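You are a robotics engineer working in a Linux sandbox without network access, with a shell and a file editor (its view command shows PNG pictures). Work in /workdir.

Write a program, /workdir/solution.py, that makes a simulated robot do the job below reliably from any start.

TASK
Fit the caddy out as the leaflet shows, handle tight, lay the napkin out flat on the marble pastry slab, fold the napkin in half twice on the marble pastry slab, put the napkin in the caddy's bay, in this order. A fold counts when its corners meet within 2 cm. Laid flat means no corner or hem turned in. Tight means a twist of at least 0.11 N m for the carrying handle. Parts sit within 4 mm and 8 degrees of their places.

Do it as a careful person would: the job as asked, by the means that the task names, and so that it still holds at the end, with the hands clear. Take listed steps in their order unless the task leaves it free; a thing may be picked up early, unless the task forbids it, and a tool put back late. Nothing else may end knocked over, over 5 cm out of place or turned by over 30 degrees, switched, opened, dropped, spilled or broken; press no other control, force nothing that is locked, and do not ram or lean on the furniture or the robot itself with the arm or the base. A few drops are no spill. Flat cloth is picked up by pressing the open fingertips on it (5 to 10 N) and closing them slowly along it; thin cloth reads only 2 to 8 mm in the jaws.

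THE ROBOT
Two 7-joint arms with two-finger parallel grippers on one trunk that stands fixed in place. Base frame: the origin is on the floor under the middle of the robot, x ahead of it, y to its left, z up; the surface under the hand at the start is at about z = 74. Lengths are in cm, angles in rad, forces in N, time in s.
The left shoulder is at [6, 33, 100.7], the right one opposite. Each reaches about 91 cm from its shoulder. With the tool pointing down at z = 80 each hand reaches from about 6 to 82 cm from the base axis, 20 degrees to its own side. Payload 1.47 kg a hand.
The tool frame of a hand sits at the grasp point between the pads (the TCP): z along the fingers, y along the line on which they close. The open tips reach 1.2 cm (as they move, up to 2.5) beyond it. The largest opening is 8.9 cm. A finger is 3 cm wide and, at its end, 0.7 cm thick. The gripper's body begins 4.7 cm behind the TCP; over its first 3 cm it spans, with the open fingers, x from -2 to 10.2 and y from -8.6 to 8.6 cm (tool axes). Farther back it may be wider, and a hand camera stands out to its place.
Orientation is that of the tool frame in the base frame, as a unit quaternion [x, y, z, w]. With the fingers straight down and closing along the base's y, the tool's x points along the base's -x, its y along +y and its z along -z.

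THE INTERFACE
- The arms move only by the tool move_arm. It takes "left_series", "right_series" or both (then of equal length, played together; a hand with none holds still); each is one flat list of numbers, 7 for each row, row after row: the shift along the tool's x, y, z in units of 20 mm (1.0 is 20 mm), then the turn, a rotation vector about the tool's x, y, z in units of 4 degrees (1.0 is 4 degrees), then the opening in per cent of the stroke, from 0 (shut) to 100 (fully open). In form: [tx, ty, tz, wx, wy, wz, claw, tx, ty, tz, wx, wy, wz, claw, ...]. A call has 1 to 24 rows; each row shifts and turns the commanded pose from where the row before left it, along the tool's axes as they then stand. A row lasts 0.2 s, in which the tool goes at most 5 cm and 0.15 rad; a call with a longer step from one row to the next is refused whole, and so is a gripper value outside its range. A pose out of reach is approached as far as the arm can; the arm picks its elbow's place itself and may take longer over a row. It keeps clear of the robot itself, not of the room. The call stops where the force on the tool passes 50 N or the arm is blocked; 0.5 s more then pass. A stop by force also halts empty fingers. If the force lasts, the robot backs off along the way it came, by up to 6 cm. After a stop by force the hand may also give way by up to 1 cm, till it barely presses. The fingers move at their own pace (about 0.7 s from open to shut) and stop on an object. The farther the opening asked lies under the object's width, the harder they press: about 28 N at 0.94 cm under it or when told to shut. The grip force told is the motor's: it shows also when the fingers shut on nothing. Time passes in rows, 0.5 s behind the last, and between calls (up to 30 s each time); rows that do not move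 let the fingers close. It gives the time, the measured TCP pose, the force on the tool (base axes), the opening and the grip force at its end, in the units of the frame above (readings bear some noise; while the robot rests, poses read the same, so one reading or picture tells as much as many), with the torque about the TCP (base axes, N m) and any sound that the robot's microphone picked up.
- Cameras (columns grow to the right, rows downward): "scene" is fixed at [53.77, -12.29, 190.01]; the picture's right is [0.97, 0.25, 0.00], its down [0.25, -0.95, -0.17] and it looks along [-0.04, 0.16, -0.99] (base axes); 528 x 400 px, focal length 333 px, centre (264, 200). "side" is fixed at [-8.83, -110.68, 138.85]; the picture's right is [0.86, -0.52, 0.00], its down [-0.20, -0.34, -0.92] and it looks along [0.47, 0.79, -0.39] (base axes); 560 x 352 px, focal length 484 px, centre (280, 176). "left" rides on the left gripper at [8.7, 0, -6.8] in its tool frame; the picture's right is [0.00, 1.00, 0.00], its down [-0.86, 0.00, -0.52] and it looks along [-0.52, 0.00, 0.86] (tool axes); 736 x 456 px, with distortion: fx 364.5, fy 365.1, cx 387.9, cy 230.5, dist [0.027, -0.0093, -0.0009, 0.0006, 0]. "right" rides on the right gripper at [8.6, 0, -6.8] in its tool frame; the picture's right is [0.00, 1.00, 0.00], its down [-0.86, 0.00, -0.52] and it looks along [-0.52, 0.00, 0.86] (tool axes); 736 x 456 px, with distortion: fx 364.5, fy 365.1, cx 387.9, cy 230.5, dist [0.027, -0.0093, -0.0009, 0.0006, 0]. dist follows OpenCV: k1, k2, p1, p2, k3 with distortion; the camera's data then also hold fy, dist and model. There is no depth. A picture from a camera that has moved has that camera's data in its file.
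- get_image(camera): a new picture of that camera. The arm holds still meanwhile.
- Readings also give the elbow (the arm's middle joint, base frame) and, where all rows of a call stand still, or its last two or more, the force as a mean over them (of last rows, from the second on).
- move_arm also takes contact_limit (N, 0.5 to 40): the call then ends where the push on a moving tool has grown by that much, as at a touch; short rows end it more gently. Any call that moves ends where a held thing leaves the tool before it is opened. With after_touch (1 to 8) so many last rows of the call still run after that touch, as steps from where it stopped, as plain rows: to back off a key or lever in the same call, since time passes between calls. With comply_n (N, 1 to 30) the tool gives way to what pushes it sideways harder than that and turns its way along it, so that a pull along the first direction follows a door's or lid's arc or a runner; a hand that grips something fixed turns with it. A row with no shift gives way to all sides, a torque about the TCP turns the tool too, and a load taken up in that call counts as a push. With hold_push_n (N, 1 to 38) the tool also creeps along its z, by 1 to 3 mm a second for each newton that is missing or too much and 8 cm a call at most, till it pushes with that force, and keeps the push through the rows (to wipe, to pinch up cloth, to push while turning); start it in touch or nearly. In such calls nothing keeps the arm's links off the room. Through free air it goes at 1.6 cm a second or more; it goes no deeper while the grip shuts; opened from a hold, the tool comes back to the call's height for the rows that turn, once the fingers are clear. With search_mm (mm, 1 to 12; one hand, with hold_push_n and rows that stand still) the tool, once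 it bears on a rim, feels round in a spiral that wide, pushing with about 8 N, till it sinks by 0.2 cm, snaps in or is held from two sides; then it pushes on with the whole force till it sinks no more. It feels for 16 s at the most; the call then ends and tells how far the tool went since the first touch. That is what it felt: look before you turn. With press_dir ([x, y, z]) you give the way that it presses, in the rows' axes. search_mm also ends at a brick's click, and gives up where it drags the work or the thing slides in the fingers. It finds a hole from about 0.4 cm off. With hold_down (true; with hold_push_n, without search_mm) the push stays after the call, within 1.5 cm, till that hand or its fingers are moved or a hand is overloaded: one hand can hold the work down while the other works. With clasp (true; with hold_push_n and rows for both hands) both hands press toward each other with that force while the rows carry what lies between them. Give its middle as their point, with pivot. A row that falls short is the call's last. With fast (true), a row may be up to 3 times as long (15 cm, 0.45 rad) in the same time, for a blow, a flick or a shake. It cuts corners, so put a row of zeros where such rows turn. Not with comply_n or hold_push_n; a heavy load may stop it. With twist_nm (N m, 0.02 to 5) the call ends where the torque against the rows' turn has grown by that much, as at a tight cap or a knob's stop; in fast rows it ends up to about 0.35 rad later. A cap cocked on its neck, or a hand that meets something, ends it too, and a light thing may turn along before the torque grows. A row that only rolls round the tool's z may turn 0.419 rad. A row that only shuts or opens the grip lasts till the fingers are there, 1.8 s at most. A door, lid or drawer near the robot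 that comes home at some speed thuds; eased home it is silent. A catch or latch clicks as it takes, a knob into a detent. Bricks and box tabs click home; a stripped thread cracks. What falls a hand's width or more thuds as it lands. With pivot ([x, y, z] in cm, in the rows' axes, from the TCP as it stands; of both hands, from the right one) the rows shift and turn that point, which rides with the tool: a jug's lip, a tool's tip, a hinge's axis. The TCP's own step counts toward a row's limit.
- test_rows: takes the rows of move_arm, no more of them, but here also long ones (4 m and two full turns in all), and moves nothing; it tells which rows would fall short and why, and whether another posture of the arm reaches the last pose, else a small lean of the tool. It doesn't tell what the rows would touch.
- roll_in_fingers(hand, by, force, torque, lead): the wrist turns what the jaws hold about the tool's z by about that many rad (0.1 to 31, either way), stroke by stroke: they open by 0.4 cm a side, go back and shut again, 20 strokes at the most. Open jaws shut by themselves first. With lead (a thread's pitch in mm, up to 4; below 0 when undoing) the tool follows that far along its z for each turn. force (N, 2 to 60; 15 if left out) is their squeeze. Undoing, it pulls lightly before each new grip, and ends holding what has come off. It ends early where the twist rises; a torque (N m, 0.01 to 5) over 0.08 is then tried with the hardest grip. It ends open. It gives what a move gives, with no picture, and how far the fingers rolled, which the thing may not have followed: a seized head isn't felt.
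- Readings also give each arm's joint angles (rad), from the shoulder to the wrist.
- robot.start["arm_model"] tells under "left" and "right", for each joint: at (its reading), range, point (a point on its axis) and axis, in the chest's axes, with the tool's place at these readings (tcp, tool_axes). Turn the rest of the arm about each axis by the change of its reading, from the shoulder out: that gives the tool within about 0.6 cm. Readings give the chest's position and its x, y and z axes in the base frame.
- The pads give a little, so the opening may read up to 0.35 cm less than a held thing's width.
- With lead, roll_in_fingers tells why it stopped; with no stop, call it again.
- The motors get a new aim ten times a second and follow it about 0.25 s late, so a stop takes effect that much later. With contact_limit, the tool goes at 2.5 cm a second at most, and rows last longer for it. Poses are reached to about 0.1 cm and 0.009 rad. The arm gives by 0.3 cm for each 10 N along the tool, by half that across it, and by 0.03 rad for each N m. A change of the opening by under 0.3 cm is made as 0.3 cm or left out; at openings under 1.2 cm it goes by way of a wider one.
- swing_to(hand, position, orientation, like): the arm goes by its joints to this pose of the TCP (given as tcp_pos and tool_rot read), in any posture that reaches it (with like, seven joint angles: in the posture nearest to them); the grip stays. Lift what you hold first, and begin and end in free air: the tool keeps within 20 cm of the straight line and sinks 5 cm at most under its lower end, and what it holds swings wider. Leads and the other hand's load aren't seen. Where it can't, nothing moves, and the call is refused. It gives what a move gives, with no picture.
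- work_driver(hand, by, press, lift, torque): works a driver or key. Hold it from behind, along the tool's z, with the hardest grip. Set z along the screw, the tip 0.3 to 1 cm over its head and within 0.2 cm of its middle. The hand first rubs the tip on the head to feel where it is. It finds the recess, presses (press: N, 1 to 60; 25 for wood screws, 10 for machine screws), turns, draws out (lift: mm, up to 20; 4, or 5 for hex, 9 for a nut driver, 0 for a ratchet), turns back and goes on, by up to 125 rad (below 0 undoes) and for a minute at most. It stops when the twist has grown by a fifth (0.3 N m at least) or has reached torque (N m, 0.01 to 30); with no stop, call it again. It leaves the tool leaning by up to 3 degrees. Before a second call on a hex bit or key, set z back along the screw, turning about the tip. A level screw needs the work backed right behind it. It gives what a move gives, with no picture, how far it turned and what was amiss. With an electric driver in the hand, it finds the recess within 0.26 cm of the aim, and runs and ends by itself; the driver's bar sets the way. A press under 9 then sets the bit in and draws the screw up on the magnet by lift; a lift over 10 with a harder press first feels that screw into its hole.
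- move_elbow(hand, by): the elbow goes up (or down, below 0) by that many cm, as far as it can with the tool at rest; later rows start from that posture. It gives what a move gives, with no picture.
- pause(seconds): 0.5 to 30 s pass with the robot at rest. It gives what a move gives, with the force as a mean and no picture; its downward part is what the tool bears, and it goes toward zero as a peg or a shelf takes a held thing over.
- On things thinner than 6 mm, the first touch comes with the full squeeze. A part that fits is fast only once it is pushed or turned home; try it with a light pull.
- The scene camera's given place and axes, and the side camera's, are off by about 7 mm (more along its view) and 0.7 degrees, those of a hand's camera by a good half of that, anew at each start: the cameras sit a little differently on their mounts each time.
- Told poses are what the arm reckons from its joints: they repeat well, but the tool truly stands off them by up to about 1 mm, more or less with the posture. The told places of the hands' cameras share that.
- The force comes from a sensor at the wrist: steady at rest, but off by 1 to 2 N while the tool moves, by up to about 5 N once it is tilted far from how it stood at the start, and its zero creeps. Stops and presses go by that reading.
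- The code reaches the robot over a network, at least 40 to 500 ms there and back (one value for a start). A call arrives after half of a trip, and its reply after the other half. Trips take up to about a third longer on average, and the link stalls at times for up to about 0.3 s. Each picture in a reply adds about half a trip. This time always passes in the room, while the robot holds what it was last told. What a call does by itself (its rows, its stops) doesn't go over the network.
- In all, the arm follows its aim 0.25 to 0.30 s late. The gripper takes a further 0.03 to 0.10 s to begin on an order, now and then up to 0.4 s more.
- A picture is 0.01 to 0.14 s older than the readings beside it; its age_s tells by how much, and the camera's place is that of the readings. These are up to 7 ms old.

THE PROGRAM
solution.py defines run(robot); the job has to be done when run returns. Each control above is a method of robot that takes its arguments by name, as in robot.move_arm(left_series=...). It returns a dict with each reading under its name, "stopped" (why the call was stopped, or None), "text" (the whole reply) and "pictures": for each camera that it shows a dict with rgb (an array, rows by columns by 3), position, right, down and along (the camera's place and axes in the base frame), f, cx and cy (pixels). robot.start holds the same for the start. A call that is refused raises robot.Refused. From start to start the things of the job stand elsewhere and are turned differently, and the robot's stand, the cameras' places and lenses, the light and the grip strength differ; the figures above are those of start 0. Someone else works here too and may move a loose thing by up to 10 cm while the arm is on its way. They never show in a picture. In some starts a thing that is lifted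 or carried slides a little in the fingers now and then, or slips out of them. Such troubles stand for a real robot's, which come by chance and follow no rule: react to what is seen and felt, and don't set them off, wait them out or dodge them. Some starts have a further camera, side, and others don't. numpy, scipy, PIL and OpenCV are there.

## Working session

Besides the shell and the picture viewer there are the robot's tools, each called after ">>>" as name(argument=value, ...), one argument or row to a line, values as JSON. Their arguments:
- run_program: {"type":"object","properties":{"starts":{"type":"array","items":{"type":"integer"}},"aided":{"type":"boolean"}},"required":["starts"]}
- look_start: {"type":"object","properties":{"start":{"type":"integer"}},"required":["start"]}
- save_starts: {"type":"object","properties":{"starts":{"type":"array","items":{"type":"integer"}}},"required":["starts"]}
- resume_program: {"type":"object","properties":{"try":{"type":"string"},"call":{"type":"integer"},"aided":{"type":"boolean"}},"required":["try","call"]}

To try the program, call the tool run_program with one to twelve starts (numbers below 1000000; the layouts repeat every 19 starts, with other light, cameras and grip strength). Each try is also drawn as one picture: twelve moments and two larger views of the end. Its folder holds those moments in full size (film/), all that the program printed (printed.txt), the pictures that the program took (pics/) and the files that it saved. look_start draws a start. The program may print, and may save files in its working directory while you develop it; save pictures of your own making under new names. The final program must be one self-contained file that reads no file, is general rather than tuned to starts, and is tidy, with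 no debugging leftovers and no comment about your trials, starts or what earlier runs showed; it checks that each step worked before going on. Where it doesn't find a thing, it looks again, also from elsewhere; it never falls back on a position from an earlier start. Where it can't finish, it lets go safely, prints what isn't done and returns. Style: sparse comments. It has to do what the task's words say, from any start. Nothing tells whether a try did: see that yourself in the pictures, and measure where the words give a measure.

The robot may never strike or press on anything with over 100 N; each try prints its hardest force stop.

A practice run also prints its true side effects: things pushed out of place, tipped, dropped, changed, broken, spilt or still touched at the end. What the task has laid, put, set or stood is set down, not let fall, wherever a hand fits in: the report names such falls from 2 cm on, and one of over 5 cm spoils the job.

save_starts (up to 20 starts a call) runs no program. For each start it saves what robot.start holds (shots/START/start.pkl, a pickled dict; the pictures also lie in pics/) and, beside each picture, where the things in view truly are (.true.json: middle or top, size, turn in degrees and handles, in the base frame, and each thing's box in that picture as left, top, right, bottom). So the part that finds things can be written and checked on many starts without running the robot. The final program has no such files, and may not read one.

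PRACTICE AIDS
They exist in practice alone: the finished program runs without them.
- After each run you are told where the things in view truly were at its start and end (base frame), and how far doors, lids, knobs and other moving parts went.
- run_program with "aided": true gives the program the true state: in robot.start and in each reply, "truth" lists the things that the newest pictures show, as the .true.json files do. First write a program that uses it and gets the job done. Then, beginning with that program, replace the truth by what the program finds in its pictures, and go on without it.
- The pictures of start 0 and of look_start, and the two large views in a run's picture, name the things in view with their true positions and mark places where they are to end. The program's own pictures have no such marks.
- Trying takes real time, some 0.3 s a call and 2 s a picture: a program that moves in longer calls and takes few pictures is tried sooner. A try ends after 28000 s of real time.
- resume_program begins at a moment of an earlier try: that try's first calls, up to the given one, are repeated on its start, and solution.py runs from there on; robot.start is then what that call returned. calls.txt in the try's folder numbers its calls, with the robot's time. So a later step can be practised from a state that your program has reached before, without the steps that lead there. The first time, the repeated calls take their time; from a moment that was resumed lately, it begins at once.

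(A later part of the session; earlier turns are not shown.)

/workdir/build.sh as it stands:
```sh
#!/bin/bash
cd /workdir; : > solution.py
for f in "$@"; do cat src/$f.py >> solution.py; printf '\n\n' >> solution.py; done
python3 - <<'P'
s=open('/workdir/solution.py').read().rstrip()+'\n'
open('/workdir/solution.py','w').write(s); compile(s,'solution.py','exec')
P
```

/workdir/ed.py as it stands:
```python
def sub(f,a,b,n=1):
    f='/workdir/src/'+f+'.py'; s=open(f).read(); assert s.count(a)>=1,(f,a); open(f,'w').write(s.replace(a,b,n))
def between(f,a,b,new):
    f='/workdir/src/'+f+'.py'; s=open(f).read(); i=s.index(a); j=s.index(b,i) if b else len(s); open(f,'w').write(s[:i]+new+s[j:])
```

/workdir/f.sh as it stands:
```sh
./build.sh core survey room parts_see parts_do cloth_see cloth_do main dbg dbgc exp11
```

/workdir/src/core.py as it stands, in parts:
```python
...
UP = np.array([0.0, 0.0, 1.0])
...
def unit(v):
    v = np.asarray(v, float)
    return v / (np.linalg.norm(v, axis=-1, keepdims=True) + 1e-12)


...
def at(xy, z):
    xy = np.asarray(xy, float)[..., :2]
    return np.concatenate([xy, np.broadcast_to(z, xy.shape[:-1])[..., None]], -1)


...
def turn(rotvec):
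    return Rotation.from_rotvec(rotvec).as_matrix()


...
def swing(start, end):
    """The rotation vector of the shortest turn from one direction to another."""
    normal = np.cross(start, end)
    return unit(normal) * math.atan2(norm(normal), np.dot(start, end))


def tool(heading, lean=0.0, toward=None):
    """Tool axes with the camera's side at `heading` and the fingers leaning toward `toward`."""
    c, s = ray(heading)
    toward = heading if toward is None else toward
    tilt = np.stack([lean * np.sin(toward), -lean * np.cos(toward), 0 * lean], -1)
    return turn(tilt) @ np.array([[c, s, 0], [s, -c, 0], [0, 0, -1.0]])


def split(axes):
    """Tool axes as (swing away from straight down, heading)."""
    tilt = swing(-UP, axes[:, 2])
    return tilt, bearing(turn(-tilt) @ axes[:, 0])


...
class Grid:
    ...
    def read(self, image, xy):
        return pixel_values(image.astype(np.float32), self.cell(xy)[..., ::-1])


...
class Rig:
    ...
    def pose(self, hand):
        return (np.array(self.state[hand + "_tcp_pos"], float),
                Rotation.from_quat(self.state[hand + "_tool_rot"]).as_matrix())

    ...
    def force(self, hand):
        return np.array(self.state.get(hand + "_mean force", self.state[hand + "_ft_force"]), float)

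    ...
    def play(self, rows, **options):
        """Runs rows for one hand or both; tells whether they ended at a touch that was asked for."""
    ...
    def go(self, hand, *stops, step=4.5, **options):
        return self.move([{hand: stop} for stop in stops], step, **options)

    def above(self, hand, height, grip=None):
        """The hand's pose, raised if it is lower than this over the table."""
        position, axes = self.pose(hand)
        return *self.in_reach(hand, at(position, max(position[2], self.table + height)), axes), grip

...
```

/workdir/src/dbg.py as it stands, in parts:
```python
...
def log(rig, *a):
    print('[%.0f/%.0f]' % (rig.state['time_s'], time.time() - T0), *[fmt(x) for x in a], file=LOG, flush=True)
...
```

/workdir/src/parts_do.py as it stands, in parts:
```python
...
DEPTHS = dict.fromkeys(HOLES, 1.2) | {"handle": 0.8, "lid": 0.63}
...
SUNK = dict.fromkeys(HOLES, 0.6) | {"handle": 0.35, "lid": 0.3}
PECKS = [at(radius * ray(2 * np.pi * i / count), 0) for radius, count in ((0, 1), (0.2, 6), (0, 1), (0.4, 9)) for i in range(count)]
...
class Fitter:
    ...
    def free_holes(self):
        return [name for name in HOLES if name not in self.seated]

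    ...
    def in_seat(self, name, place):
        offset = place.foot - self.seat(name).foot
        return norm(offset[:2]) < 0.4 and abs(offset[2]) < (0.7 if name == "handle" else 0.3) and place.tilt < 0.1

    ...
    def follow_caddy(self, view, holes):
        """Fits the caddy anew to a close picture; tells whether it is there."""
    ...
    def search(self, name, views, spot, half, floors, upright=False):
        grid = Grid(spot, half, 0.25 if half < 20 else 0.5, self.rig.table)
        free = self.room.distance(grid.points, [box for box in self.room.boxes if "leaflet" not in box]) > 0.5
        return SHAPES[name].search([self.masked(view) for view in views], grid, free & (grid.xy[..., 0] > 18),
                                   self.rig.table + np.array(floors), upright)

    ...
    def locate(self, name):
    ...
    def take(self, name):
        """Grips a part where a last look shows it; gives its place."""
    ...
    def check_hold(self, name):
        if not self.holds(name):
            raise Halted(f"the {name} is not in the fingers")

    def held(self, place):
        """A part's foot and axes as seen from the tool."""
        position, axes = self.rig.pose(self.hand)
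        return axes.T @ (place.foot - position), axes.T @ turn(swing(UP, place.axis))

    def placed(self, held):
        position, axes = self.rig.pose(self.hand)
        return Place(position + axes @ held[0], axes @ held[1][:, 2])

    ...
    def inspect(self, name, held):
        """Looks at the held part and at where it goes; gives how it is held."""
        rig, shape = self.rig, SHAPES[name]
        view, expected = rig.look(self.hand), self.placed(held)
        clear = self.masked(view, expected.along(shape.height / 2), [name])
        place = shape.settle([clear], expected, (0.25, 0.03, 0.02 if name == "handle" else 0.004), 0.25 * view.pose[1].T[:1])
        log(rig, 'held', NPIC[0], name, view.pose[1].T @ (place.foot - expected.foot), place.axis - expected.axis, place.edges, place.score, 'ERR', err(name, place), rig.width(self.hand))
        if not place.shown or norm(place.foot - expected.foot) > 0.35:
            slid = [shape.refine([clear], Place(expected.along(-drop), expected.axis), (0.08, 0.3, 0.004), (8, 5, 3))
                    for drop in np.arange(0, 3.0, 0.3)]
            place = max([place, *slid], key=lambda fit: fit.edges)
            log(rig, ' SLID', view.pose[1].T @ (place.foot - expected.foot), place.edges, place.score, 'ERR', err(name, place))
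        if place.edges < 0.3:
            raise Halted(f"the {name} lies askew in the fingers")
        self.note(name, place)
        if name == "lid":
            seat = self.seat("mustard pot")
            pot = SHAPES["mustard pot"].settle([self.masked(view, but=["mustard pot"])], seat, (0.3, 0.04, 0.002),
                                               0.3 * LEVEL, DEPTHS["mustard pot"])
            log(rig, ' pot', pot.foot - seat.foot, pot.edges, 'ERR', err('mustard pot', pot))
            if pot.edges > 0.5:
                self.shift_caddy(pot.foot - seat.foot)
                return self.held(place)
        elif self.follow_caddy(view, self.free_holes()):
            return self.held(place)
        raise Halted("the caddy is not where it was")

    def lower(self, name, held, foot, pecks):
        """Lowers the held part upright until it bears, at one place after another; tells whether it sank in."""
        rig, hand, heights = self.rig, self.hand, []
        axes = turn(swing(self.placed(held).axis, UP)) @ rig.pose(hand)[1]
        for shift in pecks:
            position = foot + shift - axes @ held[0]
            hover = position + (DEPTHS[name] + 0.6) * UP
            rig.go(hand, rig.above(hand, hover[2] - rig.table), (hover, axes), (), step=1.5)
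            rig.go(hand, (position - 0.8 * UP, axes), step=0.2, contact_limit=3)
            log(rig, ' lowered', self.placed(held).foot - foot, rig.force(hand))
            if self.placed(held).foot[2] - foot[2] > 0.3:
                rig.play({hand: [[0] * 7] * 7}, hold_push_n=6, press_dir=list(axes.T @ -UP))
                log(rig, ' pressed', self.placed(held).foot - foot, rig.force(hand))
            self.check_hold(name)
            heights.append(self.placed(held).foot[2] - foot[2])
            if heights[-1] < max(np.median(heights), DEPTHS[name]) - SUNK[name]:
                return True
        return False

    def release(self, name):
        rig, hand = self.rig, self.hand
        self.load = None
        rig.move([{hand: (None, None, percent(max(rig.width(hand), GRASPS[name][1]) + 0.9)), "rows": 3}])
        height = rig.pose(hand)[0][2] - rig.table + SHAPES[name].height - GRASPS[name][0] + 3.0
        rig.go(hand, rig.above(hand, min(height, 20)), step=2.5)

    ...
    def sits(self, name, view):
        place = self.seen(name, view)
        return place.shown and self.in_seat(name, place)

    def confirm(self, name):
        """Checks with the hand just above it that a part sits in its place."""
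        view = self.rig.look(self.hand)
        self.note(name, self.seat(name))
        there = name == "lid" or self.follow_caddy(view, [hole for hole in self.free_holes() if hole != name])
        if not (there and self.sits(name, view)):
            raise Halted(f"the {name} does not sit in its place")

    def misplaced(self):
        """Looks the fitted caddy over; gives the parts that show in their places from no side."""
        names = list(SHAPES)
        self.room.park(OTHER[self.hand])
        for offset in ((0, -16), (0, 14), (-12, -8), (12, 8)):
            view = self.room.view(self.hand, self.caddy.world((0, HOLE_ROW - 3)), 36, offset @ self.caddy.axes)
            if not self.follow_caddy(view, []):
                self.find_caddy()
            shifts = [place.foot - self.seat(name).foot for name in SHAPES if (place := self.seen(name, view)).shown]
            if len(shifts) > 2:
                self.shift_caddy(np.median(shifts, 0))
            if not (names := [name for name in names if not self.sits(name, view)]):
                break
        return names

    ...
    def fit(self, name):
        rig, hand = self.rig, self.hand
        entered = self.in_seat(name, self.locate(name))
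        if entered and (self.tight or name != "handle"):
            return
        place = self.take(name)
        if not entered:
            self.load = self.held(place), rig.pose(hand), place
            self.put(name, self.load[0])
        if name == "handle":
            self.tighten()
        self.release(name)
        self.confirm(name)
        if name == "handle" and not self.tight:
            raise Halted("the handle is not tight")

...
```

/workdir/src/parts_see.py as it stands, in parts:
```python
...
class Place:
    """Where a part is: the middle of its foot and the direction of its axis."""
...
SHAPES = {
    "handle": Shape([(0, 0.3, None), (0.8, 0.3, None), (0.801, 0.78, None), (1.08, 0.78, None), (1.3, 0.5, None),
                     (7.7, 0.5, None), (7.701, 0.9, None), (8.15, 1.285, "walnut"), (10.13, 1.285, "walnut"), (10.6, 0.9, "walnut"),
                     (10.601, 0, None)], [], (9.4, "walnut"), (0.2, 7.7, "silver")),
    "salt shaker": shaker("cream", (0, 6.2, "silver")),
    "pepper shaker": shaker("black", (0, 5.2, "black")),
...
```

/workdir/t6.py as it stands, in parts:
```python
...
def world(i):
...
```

```bash
cd /workdir && cat > /tmp/e.py <<'E'
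import sys; sys.path.insert(0,'/workdir')
from ed import *
between('parts_do','    def lower(self, name, held, foot, pecks):','    def release(self, name):','''    def press(self):
        self.rig.play({self.hand: [[0] * 7] * 7}, hold_push_n=6, press_dir=list(self.rig.pose(self.hand)[1].T @ -UP))

    def caught(self):
        """Whether the held part, just off what it bore on, is held from both sides; if so it is pressed home."""
        rig, (position, axes) = self.rig, self.rig.pose(self.hand)
        position, side, pushes = position + 0.3 * UP, at(unit(axes[:2, 1]), 0), []
        for shift in (0.3, -0.3):
            rig.go(self.hand, (position + 0.5 * shift * side,), (position + shift * side,), (), (), ())
            pushes.append(rig.force(self.hand) @ side)
        rig.go(self.hand, (position + 0.3 * (pushes[0] + pushes[1]) / (abs(pushes[0]) + abs(pushes[1]) + 2) * side,))
        log(rig, ' caught', pushes)
        if caught := pushes[1] - pushes[0] > 3:
            self.press()
        return caught

    def lower(self, name, held, foot, pecks):
        """Lowers the held part upright until it bears, at one place after another; tells whether it sank in."""
        rig, hand, heights = self.rig, self.hand, []
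        axes = turn(swing(self.placed(held).axis, UP)) @ rig.pose(hand)[1]
        for shift in pecks:
            position = foot + shift - axes @ held[0]
            hover = position + (max([DEPTHS[name], *heights]) + 0.6) * UP
            rig.go(hand, rig.above(hand, hover[2] - rig.table), (hover, axes), (), step=1.5)
            rig.go(hand, (position - 3.0 * UP, axes), step=0.2, contact_limit=3)
            log(rig, ' lowered', self.placed(held).foot - foot, rig.force(hand))
            if self.placed(held).foot[2] - foot[2] > 0.25:
                self.press()
                log(rig, ' pressed', self.placed(held).foot - foot, rig.force(hand))
            self.check_hold(name)
            heights.append(height := self.placed(held).foot[2] - foot[2])
            if abs(height) < 0.25 or height < np.median(heights) - SUNK[name]:
                return True
            if abs(height - DEPTHS[name]) > 0.12 and self.caught():
                return True
        return False

''')
sub('parts_do','''            place = max([place, *slid], key=lambda fit: fit.edges)
''','''            place = max([place, *slid], key=lambda fit: fit.edges + fit.score + 0.12 * (fit is place))
''')
sub('parts_do','''        there = name == "lid" or self.follow_caddy(view, [hole for hole in self.free_holes() if hole != name])
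        if not (there and self.sits(name, view)):
''','''        holes = [hole for hole in self.free_holes() if hole != name]
        if holes and not self.follow_caddy(view, holes) or not self.sits(name, view):
''')
sub('parts_do','''        """Looks the fitted caddy over; gives the parts that show in their places from no side."""
        names = list(SHAPES)
''','''        """Looks the fitted caddy over; gives the loose parts that show in their places from no side.

        The lid stands for the pot that it hides.
        """
        names = [name for name in SHAPES if name not in ("handle", "mustard pot")]
''')
between('parts_do','''        entered = self.in_seat(name, self.locate(name))''','''        place = self.take(name)''','''        if name == "handle" and self.tight:
            return
        entered = self.in_seat(name, self.locate(name))
        if entered and name != "handle":
            return
''')
E
python3 /tmp/e.py; python3 - <<'E'
import glob,re
for d in sorted(glob.glob('/workdir/runs/059_start*')):
    L=open(d+'/log.txt').read().split('\n'); i=next(i for i,l in enumerate(L) if ' seated' in l and ' lid ' in l)
    c={}; views=[]
    for l in L[i+1:]:
        if 'studied' in l: break
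        m=re.search(r'seated (\d+) (\w+)',l)
        if m: c.setdefault(m[2],{}).setdefault(m[1],0); c[m[2]][m[1]]+=1
    print(d[-2:],{k:sum(v==2 for v in x.values()) for k,x in c.items()})
E
grep -h "SLID" runs/059*/log.txt runs/011*/log.txt | sed -E "s/, /,/g" | cut -c1-90 | head -20; grep -h -A1 "lowered" runs/059*/log.txt | grep -o "lowered \[[^]]*\]" | awk -F', ' '{printf "%s ", $3}' | tr -d ']' | tr ' ' '\n' | sort -n | awk '$1<0.6{printf "%s ",$1}'
```

```text
22 {'handle': 1, 'salt': 1, 'pepper': 1, 'toothpick': 1, 'mustard': 4, 'lid': 1}
26 {'handle': 1, 'salt': 1, 'pepper': 1, 'toothpick': 1, 'mustard': 4, 'lid': 1}
37 {'handle': 1, 'salt': 1, 'pepper': 1, 'toothpick': 1, 'mustard': 4, 'lid': 1}
44 {'handle': 1, 'salt': 1, 'pepper': 1, 'toothpick': 1, 'mustard': 4, 'lid': 1}
57 {'handle': 1, 'salt': 1, 'pepper': 1, 'toothpick': 1, 'mustard': 4, 'lid': 1}
58 {'handle': 1, 'salt': 1, 'pepper': 1, 'toothpick': 1, 'mustard': 4, 'lid': 1}
62 {'handle': 1, 'salt': 1, 'pepper': 1, 'toothpick': 1, 'mustard': 4, 'lid': 1}
66 {'handle': 1, 'salt': 1, 'pepper': 1, 'toothpick': 1, 'mustard': 4, 'lid': 1}
67 {'handle': 1, 'salt': 1, 'pepper': 1, 'toothpick': 1, 'mustard': 4, 'lid': 1}
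69 {'handle': 1, 'salt': 1, 'pepper': 1, 'toothpick': 1, 'mustard': 4, 'lid': 1}
72 {'handle': 1, 'salt': 1, 'pepper': 1, 'toothpick': 1, 'mustard': 4, 'lid': 1}
73 {'handle': 1, 'salt': 1, 'pepper': 1, 'toothpick': 1, 'mustard': 4, 'lid': 1}
[488/899]  SLID [0.45,-0.02,0.01] 0.69 0.69 ERR [[0.21,-0.31,0.42],2]
[254/359]  SLID [-0.01,-0.14,0.16] 0.79 0.27 ERR [[-0.09,-0.18,0.09],0]
[398/638]  SLID [-0.01,-0.07,0.24] 0.5 0.47 ERR [[0.13,0.44,0.06],23]
[231/345]  SLID [-0.05,-0.06,0.15] 0.52 0.41 ERR [[-0.05,0.13,-0.07],0]
[418/754]  SLID [-0.0,-0.09,0.65] 0.58 0.52 ERR [[0.18,0.48,0.14],19]
[420/687]  SLID [0.14,0.07,2.33] 0.46 -0.13 ERR [[-0.32,-0.44,-1.84],34]
[248/351]  SLID [0.01,-0.09,2.62] 0.54 0.26 ERR [[0.24,0.04,-2.64],0]
[206/303]  SLID [-0.07,-0.05,0.37] 0.76 0.21 ERR [[-0.02,-0.09,0.04],0]
[337/497]  SLID [0.17,-0.12,2.75] 0.49 -0.07 ERR [[0.12,0.08,-2.14],24]
[78/102]  SLID [-0.06,-0.01,1.35] 0.4 0.38 ERR [[-0.11,0.1,-0.15],1]
-0.88 -0.84 -0.8 -0.14 -0.11 -0.07 -0.07 -0.06 -0.05 -0.05 -0.04 -0.03 -0.03 -0.03 -0.03 -0.02 -0.02 -0.02 -0.02 -0.01 -0.01 -0.01 -0.0 -0.0 -0.0 0.0 0.0 0.0 0.0 0.0 0.01 0.01 0.01 0.01 0.01 0.01 0.01 0.01 0.02 0.02 0.02 0.02 0.02 0.03 0.03 0.03 0.04 0.04 0.04 0.06 0.06 0.08 0.11 0.28 0.29 0.29 0.3 0.3 0.32 0.33 0.33 0.33 0.34 0.34 0.36 0.4 0.44 
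```

```bash
cd /workdir && ./f.sh && cat > t9.py <<'E'
from t6 import *
nap=world(0); f=nap.fitter; ns['LOG']=sys.stdout; rig=f.rig; rig.robot.thick=3.4
seat=f.seat('salt shaker'); rig.go('left',(seat.foot+10*UP,tool(0.),0)); held=f.held(Place(seat.foot+5*UP)); print(f.lower('salt shaker',held,seat.foot,PECKS[:2]))
E
python3 t9.py | cut -c1-150
```

```text
[17/0]  lowered [0.0, 0.0, -3.0] [0.0, 0.0, 0.0]
[22/0]  caught [0.0, 0.0]
[29/0]  lowered [0.2, 0.0, -3.0] [0.0, 0.0, 0.0]
[34/0]  caught [0.0, 0.0]
False
```

>>> run_program(
  starts=[22,44,26,37,57,62,69,72,73,66,67,58],
  aided=true,
)

```text
start 22: the program ran to its end; ended at 363 s after 222 calls; force stops 0; side effects: none; picture: runs/060_start22/film.png
truly, at the start (base frame, cm): table caddy middle [44.6, 7.5, 75.9], turned -173.0 degrees; salt shaker middle [35.9, 26.7, 78.3], turned -89.0 degrees; pepper shaker middle [37.4, 34.9, 78.3], turned -154.0 degrees; toothpick holder middle [43.4, 26.8, 78.1], turned -89.0 degrees; mustard pot middle [46.6, 35.6, 77.1], turned -142.0 degrees; mustard pot lid middle [51.4, 27.4, 76.3], turned -89.0 degrees; carrying handle middle [57.3, 33.7, 81.1], turned -89.0 degrees; napkin middle [66.4, -34.7, 75.9], its own corners [[65.9, -43.1, 74.1], [58.6, -34.5, 74.2], [72.8, -24.7, 74.1], [80.9, -35.9, 74.1]], 26% lying open; marble pastry slab top [54.5, -29.5, 74.0], turned 90.0 degrees; caddy's bay top [44.2, 10.4, 75.6], turned -173.0 degrees; small maple board middle [47.1, 16.4, 74.5], turned -89.0 degrees; handle block middle [57.3, 33.7, 75.8], turned -89.0 degrees
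truly, at the end (base frame, cm): table caddy middle [44.6, 7.5, 75.9], turned -173.0 degrees; salt shaker middle [35.9, 26.7, 78.3], turned -89.0 degrees; pepper shaker middle [37.4, 34.9, 78.3], turned -154.0 degrees; toothpick holder middle [43.4, 26.8, 78.1], turned -89.0 degrees; mustard pot middle [46.6, 35.6, 77.1], turned -142.0 degrees; mustard pot lid middle [51.4, 27.4, 76.3], turned -89.0 degrees; carrying handle middle [60.9, 36.8, 75.5], turned 62.0 degrees; napkin middle [66.4, -34.7, 75.9], its own corners [[65.9, -43.1, 74.1], [58.6, -34.5, 74.2], [72.8, -24.7, 74.1], [80.9, -35.9, 74.1]], 26% lying open; marble pastry slab top [54.5, -29.5, 74.0], turned 90.0 degrees; caddy's bay top [44.2, 10.4, 75.6], turned -173.0 degrees; handle block middle [57.2, 33.7, 75.8], turned -89.0 degrees; small maple board middle [47.1, 16.4, 74.5], turned -89.0 degrees
Stopped: there is no room to take the handle. Not done: fit the caddy out; lay out, fold and stow the napkin; look the caddy over.
real 631

start 44: the program ran to its end; ended at 1594 s after 718 calls; force stops 0; side effects: none; picture: runs/060_start44/film.png
truly, at the start (base frame, cm): table caddy middle [39.5, 20.6, 75.9], turned -86.0 degrees; salt shaker middle [25.7, 38.1, 78.3], turned 51.0 degrees; pepper shaker middle [26.6, 52.4, 75.7], turned -176.0 degrees; toothpick holder middle [34.7, 38.3, 78.1], turned -86.0 degrees; mustard pot middle [38.2, 46.3, 77.1], turned -132.0 degrees; mustard pot lid middle [49.1, 38.1, 76.3], turned 11.0 degrees; carrying handle middle [48.2, 46.0, 81.1], turned -86.0 degrees; napkin middle [59.1, -28.2, 75.9], its own corners [[54.6, -34.2, 74.1], [52.8, -23.2, 74.2], [69.7, -22.3, 74.1], [70.2, -37.3, 74.1]], 26% lying open; marble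 pastry slab top [44.5, -19.5, 74.0], turned 90.0 degrees; caddy's bay top [36.6, 20.4, 75.6], turned -86.0 degrees
truly, at the end (base frame, cm): table caddy middle [39.5, 20.8, 75.9], turned -85.0 degrees; salt shaker middle [49.8, 31.8, 78.9], turned 37.0 degrees; pepper shaker middle [50.3, 27.0, 78.9], turned 6.0 degrees; toothpick holder middle [51.1, 17.9, 78.7], turned 109.0 degrees; mustard pot middle [51.5, 12.4, 77.7], turned 171.0 degrees; mustard pot lid middle [51.5, 12.5, 80.5], turned -21.0 degrees; carrying handle middle [50.7, 22.1, 81.3], turned -136.0 degrees; napkin middle [49.7, -21.6, 74.2], its own corners [[33.3, -5.2, 74.1], [34.1, -37.7, 74.1], [65.8, -36.3, 74.1], [61.1, -7.6, 77.1]], 89% lying open; marble pastry slab top [44.5, -19.5, 74.0], turned 90.0 degrees; caddy's bay top [36.6, 20.5, 75.6], turned -85.0 degrees; handle block middle [48.1, 46.0, 75.8], turned -86.0 degrees; small maple board middle [39.0, 28.0, 74.5], turned -86.0 degrees
Stopped: time cap. Not done: lay out, fold and stow the napkin; look the caddy over.
real 4603

start 26: the program ran to its end; ended at 1509 s after 701 calls; force stops 0; side effects: none; picture: runs/060_start26/film.png
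truly, at the start (base frame, cm): table caddy middle [47.2, 14.4, 75.9], turned -84.0 degrees; salt shaker middle [34.3, 31.0, 78.3], turned -84.0 degrees; pepper shaker middle [30.7, 39.8, 78.3], turned -6.0 degrees; toothpick holder middle [41.7, 31.9, 78.1], turned -84.0 degrees; mustard pot middle [39.7, 43.3, 76.8], turned -59.0 degrees; mustard pot lid middle [47.3, 32.2, 76.3], turned 81.0 degrees; carrying handle middle [54.9, 40.1, 81.1], turned -84.0 degrees; napkin middle [62.0, -26.4, 75.8], its own corners [[63.5, -34.2, 74.1], [54.9, -27.7, 74.2], [68.2, -15.9, 74.1], [76.1, -28.1, 74.1]], 28% lying open; marble pastry slab top [49.5, -24.5, 74.0], turned 90.0 degrees; caddy's bay top [44.4, 14.1, 75.6], turned -84.0 degrees; small maple board middle [46.4, 21.8, 74.5], turned -84.0 degrees; handle block middle [54.9, 40.1, 75.8], turned -84.0 degrees; caddy leaflet middle [78.4, 22.1, 87.3], turned -91.0 degrees
truly, at the end (base frame, cm): table caddy middle [47.2, 14.5, 75.9], turned -83.0 degrees; salt shaker middle [57.3, 25.7, 78.9], turned -91.0 degrees; pepper shaker middle [57.8, 21.1, 78.9], turned 59.0 degrees; toothpick holder middle [58.9, 11.9, 78.7], turned -166.0 degrees; mustard pot middle [59.6, 6.4, 77.7], turned -120.0 degrees; mustard pot lid middle [59.5, 6.4, 80.5], turned 59.0 degrees; carrying handle middle [58.4, 16.2, 81.3], turned -113.0 degrees; napkin middle [45.2, -22.1, 74.2], its own corners [[62.1, -37.6, 74.1], [29.5, -37.1, 76.3], [29.0, -12.1, 74.1], [61.5, -11.7, 74.1]], 89% lying open; marble pastry slab top [49.5, -24.5, 74.0], turned 90.0 degrees; caddy's bay top [44.3, 14.2, 75.6], turned -83.0 degrees; handle block middle [54.9, 40.1, 75.8], turned -84.0 degrees; small maple board middle [46.4, 21.8, 74.5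], turned -84.0 degrees
Stopped: time cap. Not done: lay out, fold and stow the napkin; look the caddy over.
real 4902

start 37: the program ran to its end; ended at 1507 s after 733 calls; force stops 0; side effects: none; picture: runs/060_start37/film.png
truly, at the start (base frame, cm): table caddy middle [48.5, 18.0, 75.9], turned -90.0 degrees; salt shaker middle [41.3, 44.9, 78.3], turned 54.0 degrees; pepper shaker middle [34.3, 43.6, 78.3], turned -177.0 degrees; toothpick holder middle [45.9, 34.3, 78.1], turned -95.0 degrees; mustard pot middle [64.5, 35.9, 76.8], turned 47.0 degrees; mustard pot lid middle [53.0, 36.5, 76.3], turned -90.0 degrees; carrying handle middle [59.0, 42.7, 81.1], turned -90.0 degrees; napkin middle [64.2, -25.9, 75.9], its own corners [[65.9, -33.6, 74.1], [56.8, -27.7, 74.1], [69.8, -15.8, 74.1], [78.8, -27.0, 74.1]], 29% lying open; marble pastry slab top [54.5, -19.5, 74.0], turned 90.0 degrees; caddy's bay top [45.6, 18.0, 75.6], turned -90.0 degrees; small maple board middle [48.5, 25.5, 74.5], turned -90.0 degrees; handle block middle [59.0, 42.7, 75.8], turned -90.0 degrees
truly, at the end (base frame, cm): table caddy middle [48.5, 18.0, 75.9], turned -90.0 degrees; salt shaker middle [59.7, 28.0, 78.9], turned 31.0 degrees; pepper shaker middle [59.7, 23.3, 78.9], turned -111.0 degrees; toothpick holder middle [59.8, 14.1, 78.7], turned 107.0 degrees; mustard pot middle [59.9, 8.6, 77.7], turned 16.0 degrees; mustard pot lid middle [59.9, 8.5, 80.5], turned -120.0 degrees; carrying handle middle [59.8, 18.5, 81.3], turned -123.0 degrees; napkin middle [54.8, -27.2, 75.0], its own corners [[48.7, -38.3, 74.1], [58.8, -13.4, 74.8], [42.4, -16.5, 74.1], [52.1, -37.8, 74.1]], 39% lying open; marble pastry slab top [54.5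, -19.5, 74.0], turned 90.0 degrees; caddy's bay top [45.6, 18.0, 75.6], turned -90.0 degrees; handle block middle [58.9, 42.7, 75.8], turned -90.0 degrees; small maple board middle [48.5, 25.5, 74.5], turned -90.0 degrees
Stopped: time cap. Not done: lay out, fold and stow the napkin; look the caddy over.
real 5718

start 57: the program ran to its end; ended at 271 s after 113 calls; force stops 0; side effects: none; picture: runs/060_start57/film.png
truly, at the start (base frame, cm): table caddy middle [49.7, 17.4, 75.9], turned -173.0 degrees; salt shaker middle [47.1, 45.4, 78.3], turned 26.0 degrees; pepper shaker middle [29.7, 27.0, 78.3], turned -6.0 degrees; toothpick holder middle [54.3, 36.6, 78.1], turned -55.0 degrees; mustard pot middle [40.3, 42.1, 77.1], turned 21.0 degrees; mustard pot lid middle [48.0, 36.5, 76.3], turned -90.0 degrees; carrying handle middle [54.0, 42.7, 81.1], turned -90.0 degrees; napkin middle [59.7, -26.4, 75.8], its own corners [[60.0, -35.2, 74.1], [51.9, -27.5, 74.2], [65.6, -15.0, 74.1], [74.9, -27.7, 74.1]], 31% lying open; marble pastry slab top [49.5, -19.5, 74.0], turned 90.0 degrees; caddy's bay top [49.3, 20.3, 75.6], turned -173.0 degrees; small maple board middle [43.5, 25.5, 74.5], turned -90.0 degrees; handle block middle [54.0, 42.7, 75.8], turned -90.0 degrees; caddy leaflet middle [80.1, 14.1, 87.3], turned -89.0 degrees
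truly, at the end (base frame, cm): table caddy middle [49.7, 17.3, 75.9], turned -173.0 degrees; salt shaker middle [61.0, 7.2, 78.9], turned -18.0 degrees; pepper shaker middle [54.1, 8.5, 78.5], turned 63.0 degrees; toothpick holder middle [54.3, 36.6, 78.1], turned -55.0 degrees; mustard pot middle [40.3, 42.1, 77.1], turned 21.0 degrees; mustard pot lid middle [48.0, 36.5, 76.3], turned -90.0 degrees; carrying handle middle [51.4, 6.1, 81.3], turned -140.0 degrees; napkin middle [59.7, -26.4, 75.8], its own corners [[60.0, -35.2, 74.1], [51.9, -27.5, 74.2], [65.6, -15.0, 74.1], [74.9, -27.7, 74.1]], 31% lying open; marble pastry slab top [49.5, -19.5, 74.0], turned 90.0 degrees; caddy's bay top [49.4, 20.1, 75.6], turned -173.0 degrees; handle block middle [54.0, 42.7, 75.8], turned -90.0 degrees; small maple board middle [43.5, 25.5, 74.5], turned -90.0 degrees
Stopped: there is no room to take the pepper shaker. Not done: fit the caddy out; lay out, fold and stow the napkin; look the caddy over.
real 472

start 62: the program ran to its end; ended at 1510 s after 647 calls; force stops 0; side effects: none; picture: runs/060_start62/film.png
truly, at the start (base frame, cm): table caddy middle [55.6, 19.9, 75.9], turned -91.0 degrees; salt shaker middle [42.5, 36.0, 78.3], turned -90.0 degrees; pepper shaker middle [45.7, 41.5, 78.3], turned 80.0 degrees; toothpick holder middle [50.0, 36.0, 78.1], turned -90.0 degrees; mustard pot middle [57.2, 44.9, 77.1], turned -37.0 degrees; mustard pot lid middle [58.0, 36.5, 76.3], turned -90.0 degrees; carrying handle middle [64.0, 42.7, 81.1], turned -90.0 degrees; napkin middle [74.3, -15.8, 75.9], its own corners [[73.8, -24.7, 74.1], [66.3, -15.7, 74.1], [81.8, -6.1, 74.1], [89.2, -18.3, 74.1]], 30% lying open; marble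 pastry slab top [59.5, -19.5, 74.0], turned 90.0 degrees; caddy's bay top [52.7, 20.0, 75.6], turned -91.0 degrees; small maple board middle [53.5, 25.5, 74.5], turned -90.0 degrees; handle block middle [64.0, 42.7, 75.8], turned -90.0 degrees
truly, at the end (base frame, cm): table caddy middle [55.6, 20.0, 75.9], turned -91.0 degrees; salt shaker middle [67.0, 29.8, 78.9], turned -67.0 degrees; pepper shaker middle [66.9, 25.2, 78.9], turned -130.0 degrees; toothpick holder middle [66.9, 16.0, 78.7], turned 113.0 degrees; mustard pot middle [66.8, 10.5, 77.7], turned -64.0 degrees; mustard pot lid middle [66.7, 10.4, 80.5], turned -112.0 degrees; carrying handle middle [66.9, 20.3, 81.3], turned -120.0 degrees; napkin middle [60.6, -4.7, 76.2], its own corners [[66.9, -7.2, 74.1], [62.1, -2.4, 74.1], [54.2, -7.6, 74.1], [54.8, 5.7, 77.1]], 22% lying open; marble pastry slab top [59.5, -19.5, 74.0], turned 90.0 degrees; caddy's bay top [52.7, 20.0, 75.6], turned -91.0 degrees; small maple board middle [53.5, 25.5, 74.5], turned -90.0 degrees; handle block middle [63.9, 42.7, 75.8], turned -90.0 degrees
Stopped: time cap. Not done: lay out, fold and stow the napkin; look the caddy over.
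real 5236

start 69: the program ran to its end; ended at 1510 s after 693 calls; force stops 0; side effects: none; picture: runs/060_start69/film.png
truly, at the start (base frame, cm): table caddy middle [40.6, 22.9, 75.9], turned -80.0 degrees; salt shaker middle [41.0, 47.6, 78.3], turned 129.0 degrees; pepper shaker middle [24.9, 47.6, 78.3], turned -71.0 degrees; toothpick holder middle [35.7, 40.3, 78.1], turned 139.0 degrees; mustard pot middle [34.4, 47.2, 77.1], turned -80.0 degrees; mustard pot lid middle [41.9, 41.8, 76.3], turned -80.0 degrees; carrying handle middle [46.8, 49.0, 81.1], turned -80.0 degrees; napkin middle [61.8, -22.1, 75.9], its own corners [[59.6, -30.0, 74.1], [53.8, -21.3, 74.1], [71.2, -15.5, 74.1], [76.1, -23.8, 74.1]], 26% lying open; marble pastry slab top [44.5, -14.5, 74.0], turned 90.0 degrees; caddy's bay top [37.8, 22.4, 75.6], turned -80.0 degrees; small maple board middle [39.3, 30.2, 74.5], turned -80.0 degrees; handle block middle [46.8, 49.0, 75.8], turned -80.0 degrees; caddy leaflet middle [74.6, 29.6, 87.3], turned -76.0 degrees
truly, at the end (base frame, cm): table caddy middle [40.5, 23.0, 75.9], turned -80.0 degrees; salt shaker middle [49.8, 34.9, 78.9], turned 107.0 degrees; pepper shaker middle [50.7, 30.1, 78.9], turned -71.0 degrees; toothpick holder middle [52.3, 21.1, 78.7], turned 34.0 degrees; mustard pot middle [53.2, 15.8, 77.7], turned -126.0 degrees; mustard pot lid middle [53.2, 15.8, 80.5], turned -118.0 degrees; carrying handle middle [51.5, 25.4, 81.3], turned -117.0 degrees; napkin middle [62.0, -16.9, 75.1], its own corners [[46.9, -8.9, 77.4], [68.7, -23.3, 74.1], [54.2, -11.5, 74.9], [62.7, -24.9, 75.5]], 27% lying open; marble pastry slab top [44.5, -14.5, 74.0], turned 90.0 degrees; caddy's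 bay top [37.6, 22.5, 75.6], turned -80.0 degrees; handle block middle [46.7, 49.0, 75.8], turned -80.0 degrees; small maple board middle [39.4, 30.2, 74.5], turned -80.0 degrees; caddy leaflet middle [74.6, 29.6, 87.3], turned -76.0 degrees
Stopped: time cap. Not done: lay out, fold and stow the napkin; look the caddy over.
real 5633

start 72: the program ran to its end; ended at 324 s after 220 calls; force stops 0; side effects: none; picture: runs/060_start72/film.png
truly, at the start (base frame, cm): table caddy middle [53.6, 9.5, 75.9], turned 94.0 degrees; salt shaker middle [47.3, 39.7, 78.3], turned -95.0 degrees; pepper shaker middle [66.3, 31.5, 78.3], turned 93.0 degrees; toothpick holder middle [53.0, 27.4, 78.1], turned 171.0 degrees; mustard pot middle [54.8, 40.1, 77.1], turned -76.0 degrees; mustard pot lid middle [58.0, 32.4, 76.3], turned -89.0 degrees; carrying handle middle [63.8, 38.7, 81.1], turned -89.0 degrees; napkin middle [72.0, -31.6, 76.1], its own corners [[70.2, -39.1, 74.1], [64.5, -30.5, 74.2], [80.4, -25.0, 74.1], [83.6, -37.1, 74.1]], 27% lying open; marble pastry slab top [59.5, -24.5, 74.0], turned 90.0 degrees; caddy's bay top [56.4, 9.6, 75.6], turned 94.0 degrees; small maple board middle [53.8, 21.3, 74.5], turned -89.0 degrees; handle block middle [63.8, 38.7, 75.8], turned -89.0 degrees
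truly, at the end (base frame, cm): table caddy middle [53.6, 9.4, 75.9], turned 94.0 degrees; salt shaker middle [47.3, 39.7, 78.3], turned -95.0 degrees; pepper shaker middle [66.3, 31.5, 78.3], turned 93.0 degrees; toothpick holder middle [53.0, 27.3, 78.1], turned 171.0 degrees; mustard pot middle [54.8, 40.1, 77.1], turned -76.0 degrees; mustard pot lid middle [58.0, 32.4, 76.3], turned -89.0 degrees; carrying handle middle [46.5, 4.0, 77.3], turned -139.0 degrees; napkin middle [72.0, -31.6, 76.1], its own corners [[70.2, -39.1, 74.1], [64.5, -30.5, 74.2], [80.4, -25.0, 74.1], [83.6, -37.1, 74.1]], 27% lying open; marble pastry slab top [59.5, -24.5, 74.0], turned 90.0 degrees; caddy's bay top [56.5, 9.6, 75.6], turned 94.0 degrees; handle block middle [63.8, 38.7, 75.8], turned -89.0 degrees; small maple board middle [53.8, 21.3, 74.5], turned -89.0 degrees
Stopped: there is no room to take the handle. Not done: fit the caddy out; lay out, fold and stow the napkin; look the caddy over.
real 614

start 73: the program ran to its end; ended at 1534 s after 718 calls; force stops 0; side effects: none; picture: runs/060_start73/film.png
truly, at the start (base frame, cm): table caddy middle [40.4, 9.4, 75.9], turned -81.0 degrees; salt shaker middle [40.2, 35.6, 78.3], turned -103.0 degrees; pepper shaker middle [24.0, 28.4, 78.3], turned -59.0 degrees; toothpick holder middle [34.1, 26.6, 78.1], turned -81.0 degrees; mustard pot middle [32.1, 35.7, 77.1], turned 132.0 degrees; mustard pot lid middle [40.1, 28.1, 76.3], turned 27.0 degrees; carrying handle middle [46.9, 35.5, 81.1], turned -81.0 degrees; napkin middle [60.4, -38.0, 75.9], its own corners [[58.6, -47.1, 74.1], [52.5, -35.7, 74.1], [67.3, -26.0, 74.1], [75.4, -39.7, 74.1]], 29% lying open; marble pastry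 slab top [44.5, -29.5, 74.0], turned 90.0 degrees; caddy's bay top [37.5, 9.0, 75.6], turned -81.0 degrees; small maple board middle [39.2, 16.8, 74.5], turned -81.0 degrees; caddy leaflet middle [72.5, 6.1, 87.3], turned -94.0 degrees; handle block middle [46.9, 35.5, 75.8], turned -81.0 degrees
truly, at the end (base frame, cm): table caddy middle [40.5, 9.4, 75.9], turned -81.0 degrees; salt shaker middle [50.1, 21.1, 78.9], turned -140.0 degrees; pepper shaker middle [50.9, 16.4, 78.9], turned 61.0 degrees; toothpick holder middle [52.3, 7.3, 78.7], turned -178.0 degrees; mustard pot middle [53.1, 1.9, 77.7], turned 95.0 degrees; mustard pot lid middle [53.1, 1.8, 80.5], turned 5.0 degrees; carrying handle middle [51.6, 11.6, 81.3], turned -119.0 degrees; napkin middle [51.1, -33.3, 75.0], its own corners [[43.4, -23.6, 74.5], [53.0, -26.8, 74.1], [64.3, -44.2, 75.2], [44.7, -36.4, 74.1]], 35% lying open; marble pastry slab top [44.5, -29.5, 74.0], turned 90.0 degrees; caddy's bay top [37.6, 9.0, 75.6], turned -81.0 degrees; handle block middle [46.9, 35.5, 75.8], turned -81.0 degrees; small maple board middle [39.3, 16.8, 74.5], turned -81.0 degrees
Stopped: time cap. Not done: lay out, fold and stow the napkin; look the caddy over.
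real 5193

start 66: the program ran to its end; ended at 1507 s after 652 calls; force stops 0; side effects: none; picture: runs/060_start66/film.png
truly, at the start (base frame, cm): table caddy middle [35.1, 9.3, 75.9], turned 0.0 degrees; salt shaker middle [25.7, 36.2, 78.3], turned -76.0 degrees; pepper shaker middle [42.1, 40.8, 78.3], turned 6.0 degrees; toothpick holder middle [34.5, 30.5, 78.1], turned 94.0 degrees; mustard pot middle [35.6, 40.7, 77.1], turned -106.0 degrees; mustard pot lid middle [45.7, 31.7, 76.3], turned 170.0 degrees; carrying handle middle [47.3, 38.5, 81.1], turned -92.0 degrees; napkin middle [63.8, -27.5, 76.0], its own corners [[59.7, -34.3, 74.1], [55.5, -25.1, 74.1], [72.1, -19.6, 74.1], [77.9, -32.3, 74.1]], 27% lying open; marble pastry slab top [44.5, -24.5, 74.0], turned 90.0 degrees; caddy's bay top [35.2, 6.4, 75.6], turned 0.0 degrees; small maple board middle [36.3, 21.6, 74.5], turned -92.0 degrees; handle block middle [47.3, 38.5, 75.8], turned -92.0 degrees; caddy leaflet middle [69.4, 9.3, 87.3], turned -88.0 degrees
truly, at the end (base frame, cm): table caddy middle [35.0, 9.6, 75.9], turned 0.0 degrees; salt shaker middle [25.0, 20.9, 78.9], turned -113.0 degrees; pepper shaker middle [29.8, 20.8, 78.9], turned -121.0 degrees; toothpick holder middle [38.9, 21.0, 78.7], turned -146.0 degrees; mustard pot middle [44.3, 21.0, 77.7], turned -136.0 degrees; mustard pot lid middle [44.4, 21.0, 80.5], turned 155.0 degrees; carrying handle middle [34.5, 20.9, 81.3], turned -130.0 degrees; napkin middle [55.5, -35.6, 75.5], its own corners [[38.2, -28.3, 74.1], [52.6, -27.6, 77.1], [57.6, -43.9, 77.4], [49.1, -42.3, 74.7]], 32% lying open; marble pastry slab top [44.5, -24.5, 74.0], turned 90.0 degrees; caddy's bay top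 [35.0, 6.7, 75.6], turned 0.0 degrees; handle block middle [47.3, 38.5, 75.8], turned -92.0 degrees; small maple board middle [36.3, 21.6, 74.5], turned -92.0 degrees
Stopped: time cap. Not done: lay out, fold and stow the napkin; look the caddy over.
real 4832

start 67: the program ran to its end; ended at 1521 s after 696 calls; force stops 0; side effects: none; picture: runs/060_start67/film.png
truly, at the start (base frame, cm): table caddy middle [44.9, 5.1, 75.9], turned 20.0 degrees; salt shaker middle [31.3, 25.6, 78.3], turned -162.0 degrees; pepper shaker middle [57.3, 27.7, 78.3], turned -134.0 degrees; toothpick holder middle [41.1, 28.5, 78.1], turned -86.0 degrees; mustard pot middle [32.0, 35.7, 77.1], turned 109.0 degrees; mustard pot lid middle [49.0, 29.6, 76.3], turned -86.0 degrees; carrying handle middle [54.6, 36.3, 81.1], turned -86.0 degrees; napkin middle [57.7, -35.4, 76.2], its own corners [[54.6, -42.1, 74.1], [51.0, -31.8, 74.1], [68.0, -31.4, 74.1], [69.6, -43.5, 74.1]], 27% lying open; marble pastry slab top [49.5, -29.5, 74.0], turned 90.0 degrees; caddy's bay top [45.9, 2.3, 75.6], turned 20.0 degrees; small maple board middle [45.4, 18.3, 74.5], turned -86.0 degrees; handle block middle [54.6, 36.3, 75.8], turned -86.0 degrees
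truly, at the end (base frame, cm): table caddy middle [45.0, 5.2, 75.9], turned 20.0 degrees; salt shaker middle [31.8, 12.5, 78.9], turned 161.0 degrees; pepper shaker middle [36.2, 14.1, 78.9], turned 79.0 degrees; toothpick holder middle [44.8, 17.2, 78.7], turned 42.0 degrees; mustard pot middle [50.0, 19.0, 77.7], turned 86.0 degrees; mustard pot lid middle [50.1, 19.0, 80.5], turned -101.0 degrees; carrying handle middle [40.7, 15.7, 81.3], turned -125.0 degrees; napkin middle [67.5, -30.9, 75.1], its own corners [[86.0, -25.5, 74.7], [58.3, -28.8, 74.2], [48.1, -27.1, 75.0], [76.8, -22.3, 74.1]], 43% lying open; marble pastry slab top [49.5, -29.5, 74.0], turned 90.0 degrees; caddy's bay top [45.9, 2.5, 75.6], turned 20.0 degrees; handle block middle [54.5, 36.2, 75.8], turned -86.0 degrees; small maple board middle [45.4, 18.3, 74.5], turned -86.0 degrees
Stopped: time cap. Not done: lay out, fold and stow the napkin; look the caddy over.
real 5688

start 58: the program ran to its end; ended at 2218 s after 886 calls; force stops 3, the hardest at 50 N; side effects: supper napkin is still touched; picture: runs/060_start58/film.png
truly, at the start (base frame, cm): table caddy middle [45.3, 9.7, 75.9], turned 100.0 degrees; salt shaker middle [32.1, 31.8, 78.3], turned -94.0 degrees; pepper shaker middle [45.2, 40.8, 78.3], turned -84.0 degrees; toothpick holder middle [46.7, 32.3, 78.1], turned -175.0 degrees; mustard pot middle [39.0, 41.3, 77.1], turned 57.0 degrees; mustard pot lid middle [52.0, 31.1, 76.3], turned -105.0 degrees; carrying handle middle [54.0, 37.1, 81.1], turned -94.0 degrees; napkin middle [63.1, -35.7, 76.1], its own corners [[63.4, -43.3, 74.1], [55.5, -37.3, 74.1], [71.4, -27.0, 74.1], [77.2, -37.8, 74.1]], 26% lying open; marble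 pastry slab top [49.5, -24.5, 74.0], turned 90.0 degrees; caddy's bay top [48.1, 10.2, 75.6], turned 100.0 degrees; small maple board middle [42.4, 20.6, 74.5], turned -94.0 degrees; handle block middle [54.0, 37.1, 75.8], turned -94.0 degrees; caddy leaflet middle [78.8, 20.1, 87.3], turned -83.0 degrees
truly, at the end (base frame, cm): table caddy middle [45.2, 9.7, 75.9], turned 100.0 degrees; salt shaker middle [35.7, -2.0, 78.9], turned -139.0 degrees; pepper shaker middle [34.9, 2.7, 78.9], turned 178.0 degrees; toothpick holder middle [33.5, 11.7, 78.7], turned -70.0 degrees; mustard pot middle [32.6, 17.1, 77.7], turned 19.0 degrees; mustard pot lid middle [32.7, 17.1, 80.5], turned -135.0 degrees; carrying handle middle [34.2, 7.5, 81.3], turned -148.0 degrees; napkin middle [41.7, -37.5, 92.3], its own corners [[41.4, -35.2, 95.1], [40.3, -35.2, 82.4], [44.5, -36.4, 74.2], [42.8, -41.0, 82.8]], 10% lying open; marble pastry slab top [49.5, -24.5, 74.0], turned 90.0 degrees; caddy's bay top [48.1, 10.2, 75.6], turned 100.0 degrees; handle block middle [53.9, 37.1, 75.8], turned -94.0 degrees; small maple board middle [42.4, 20.6, 74.5], turned -94.0 degrees
Stopped: the napkin is not laid flat and folded. Not done: lay out, fold and stow the napkin; look the caddy over.
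real 7316
```

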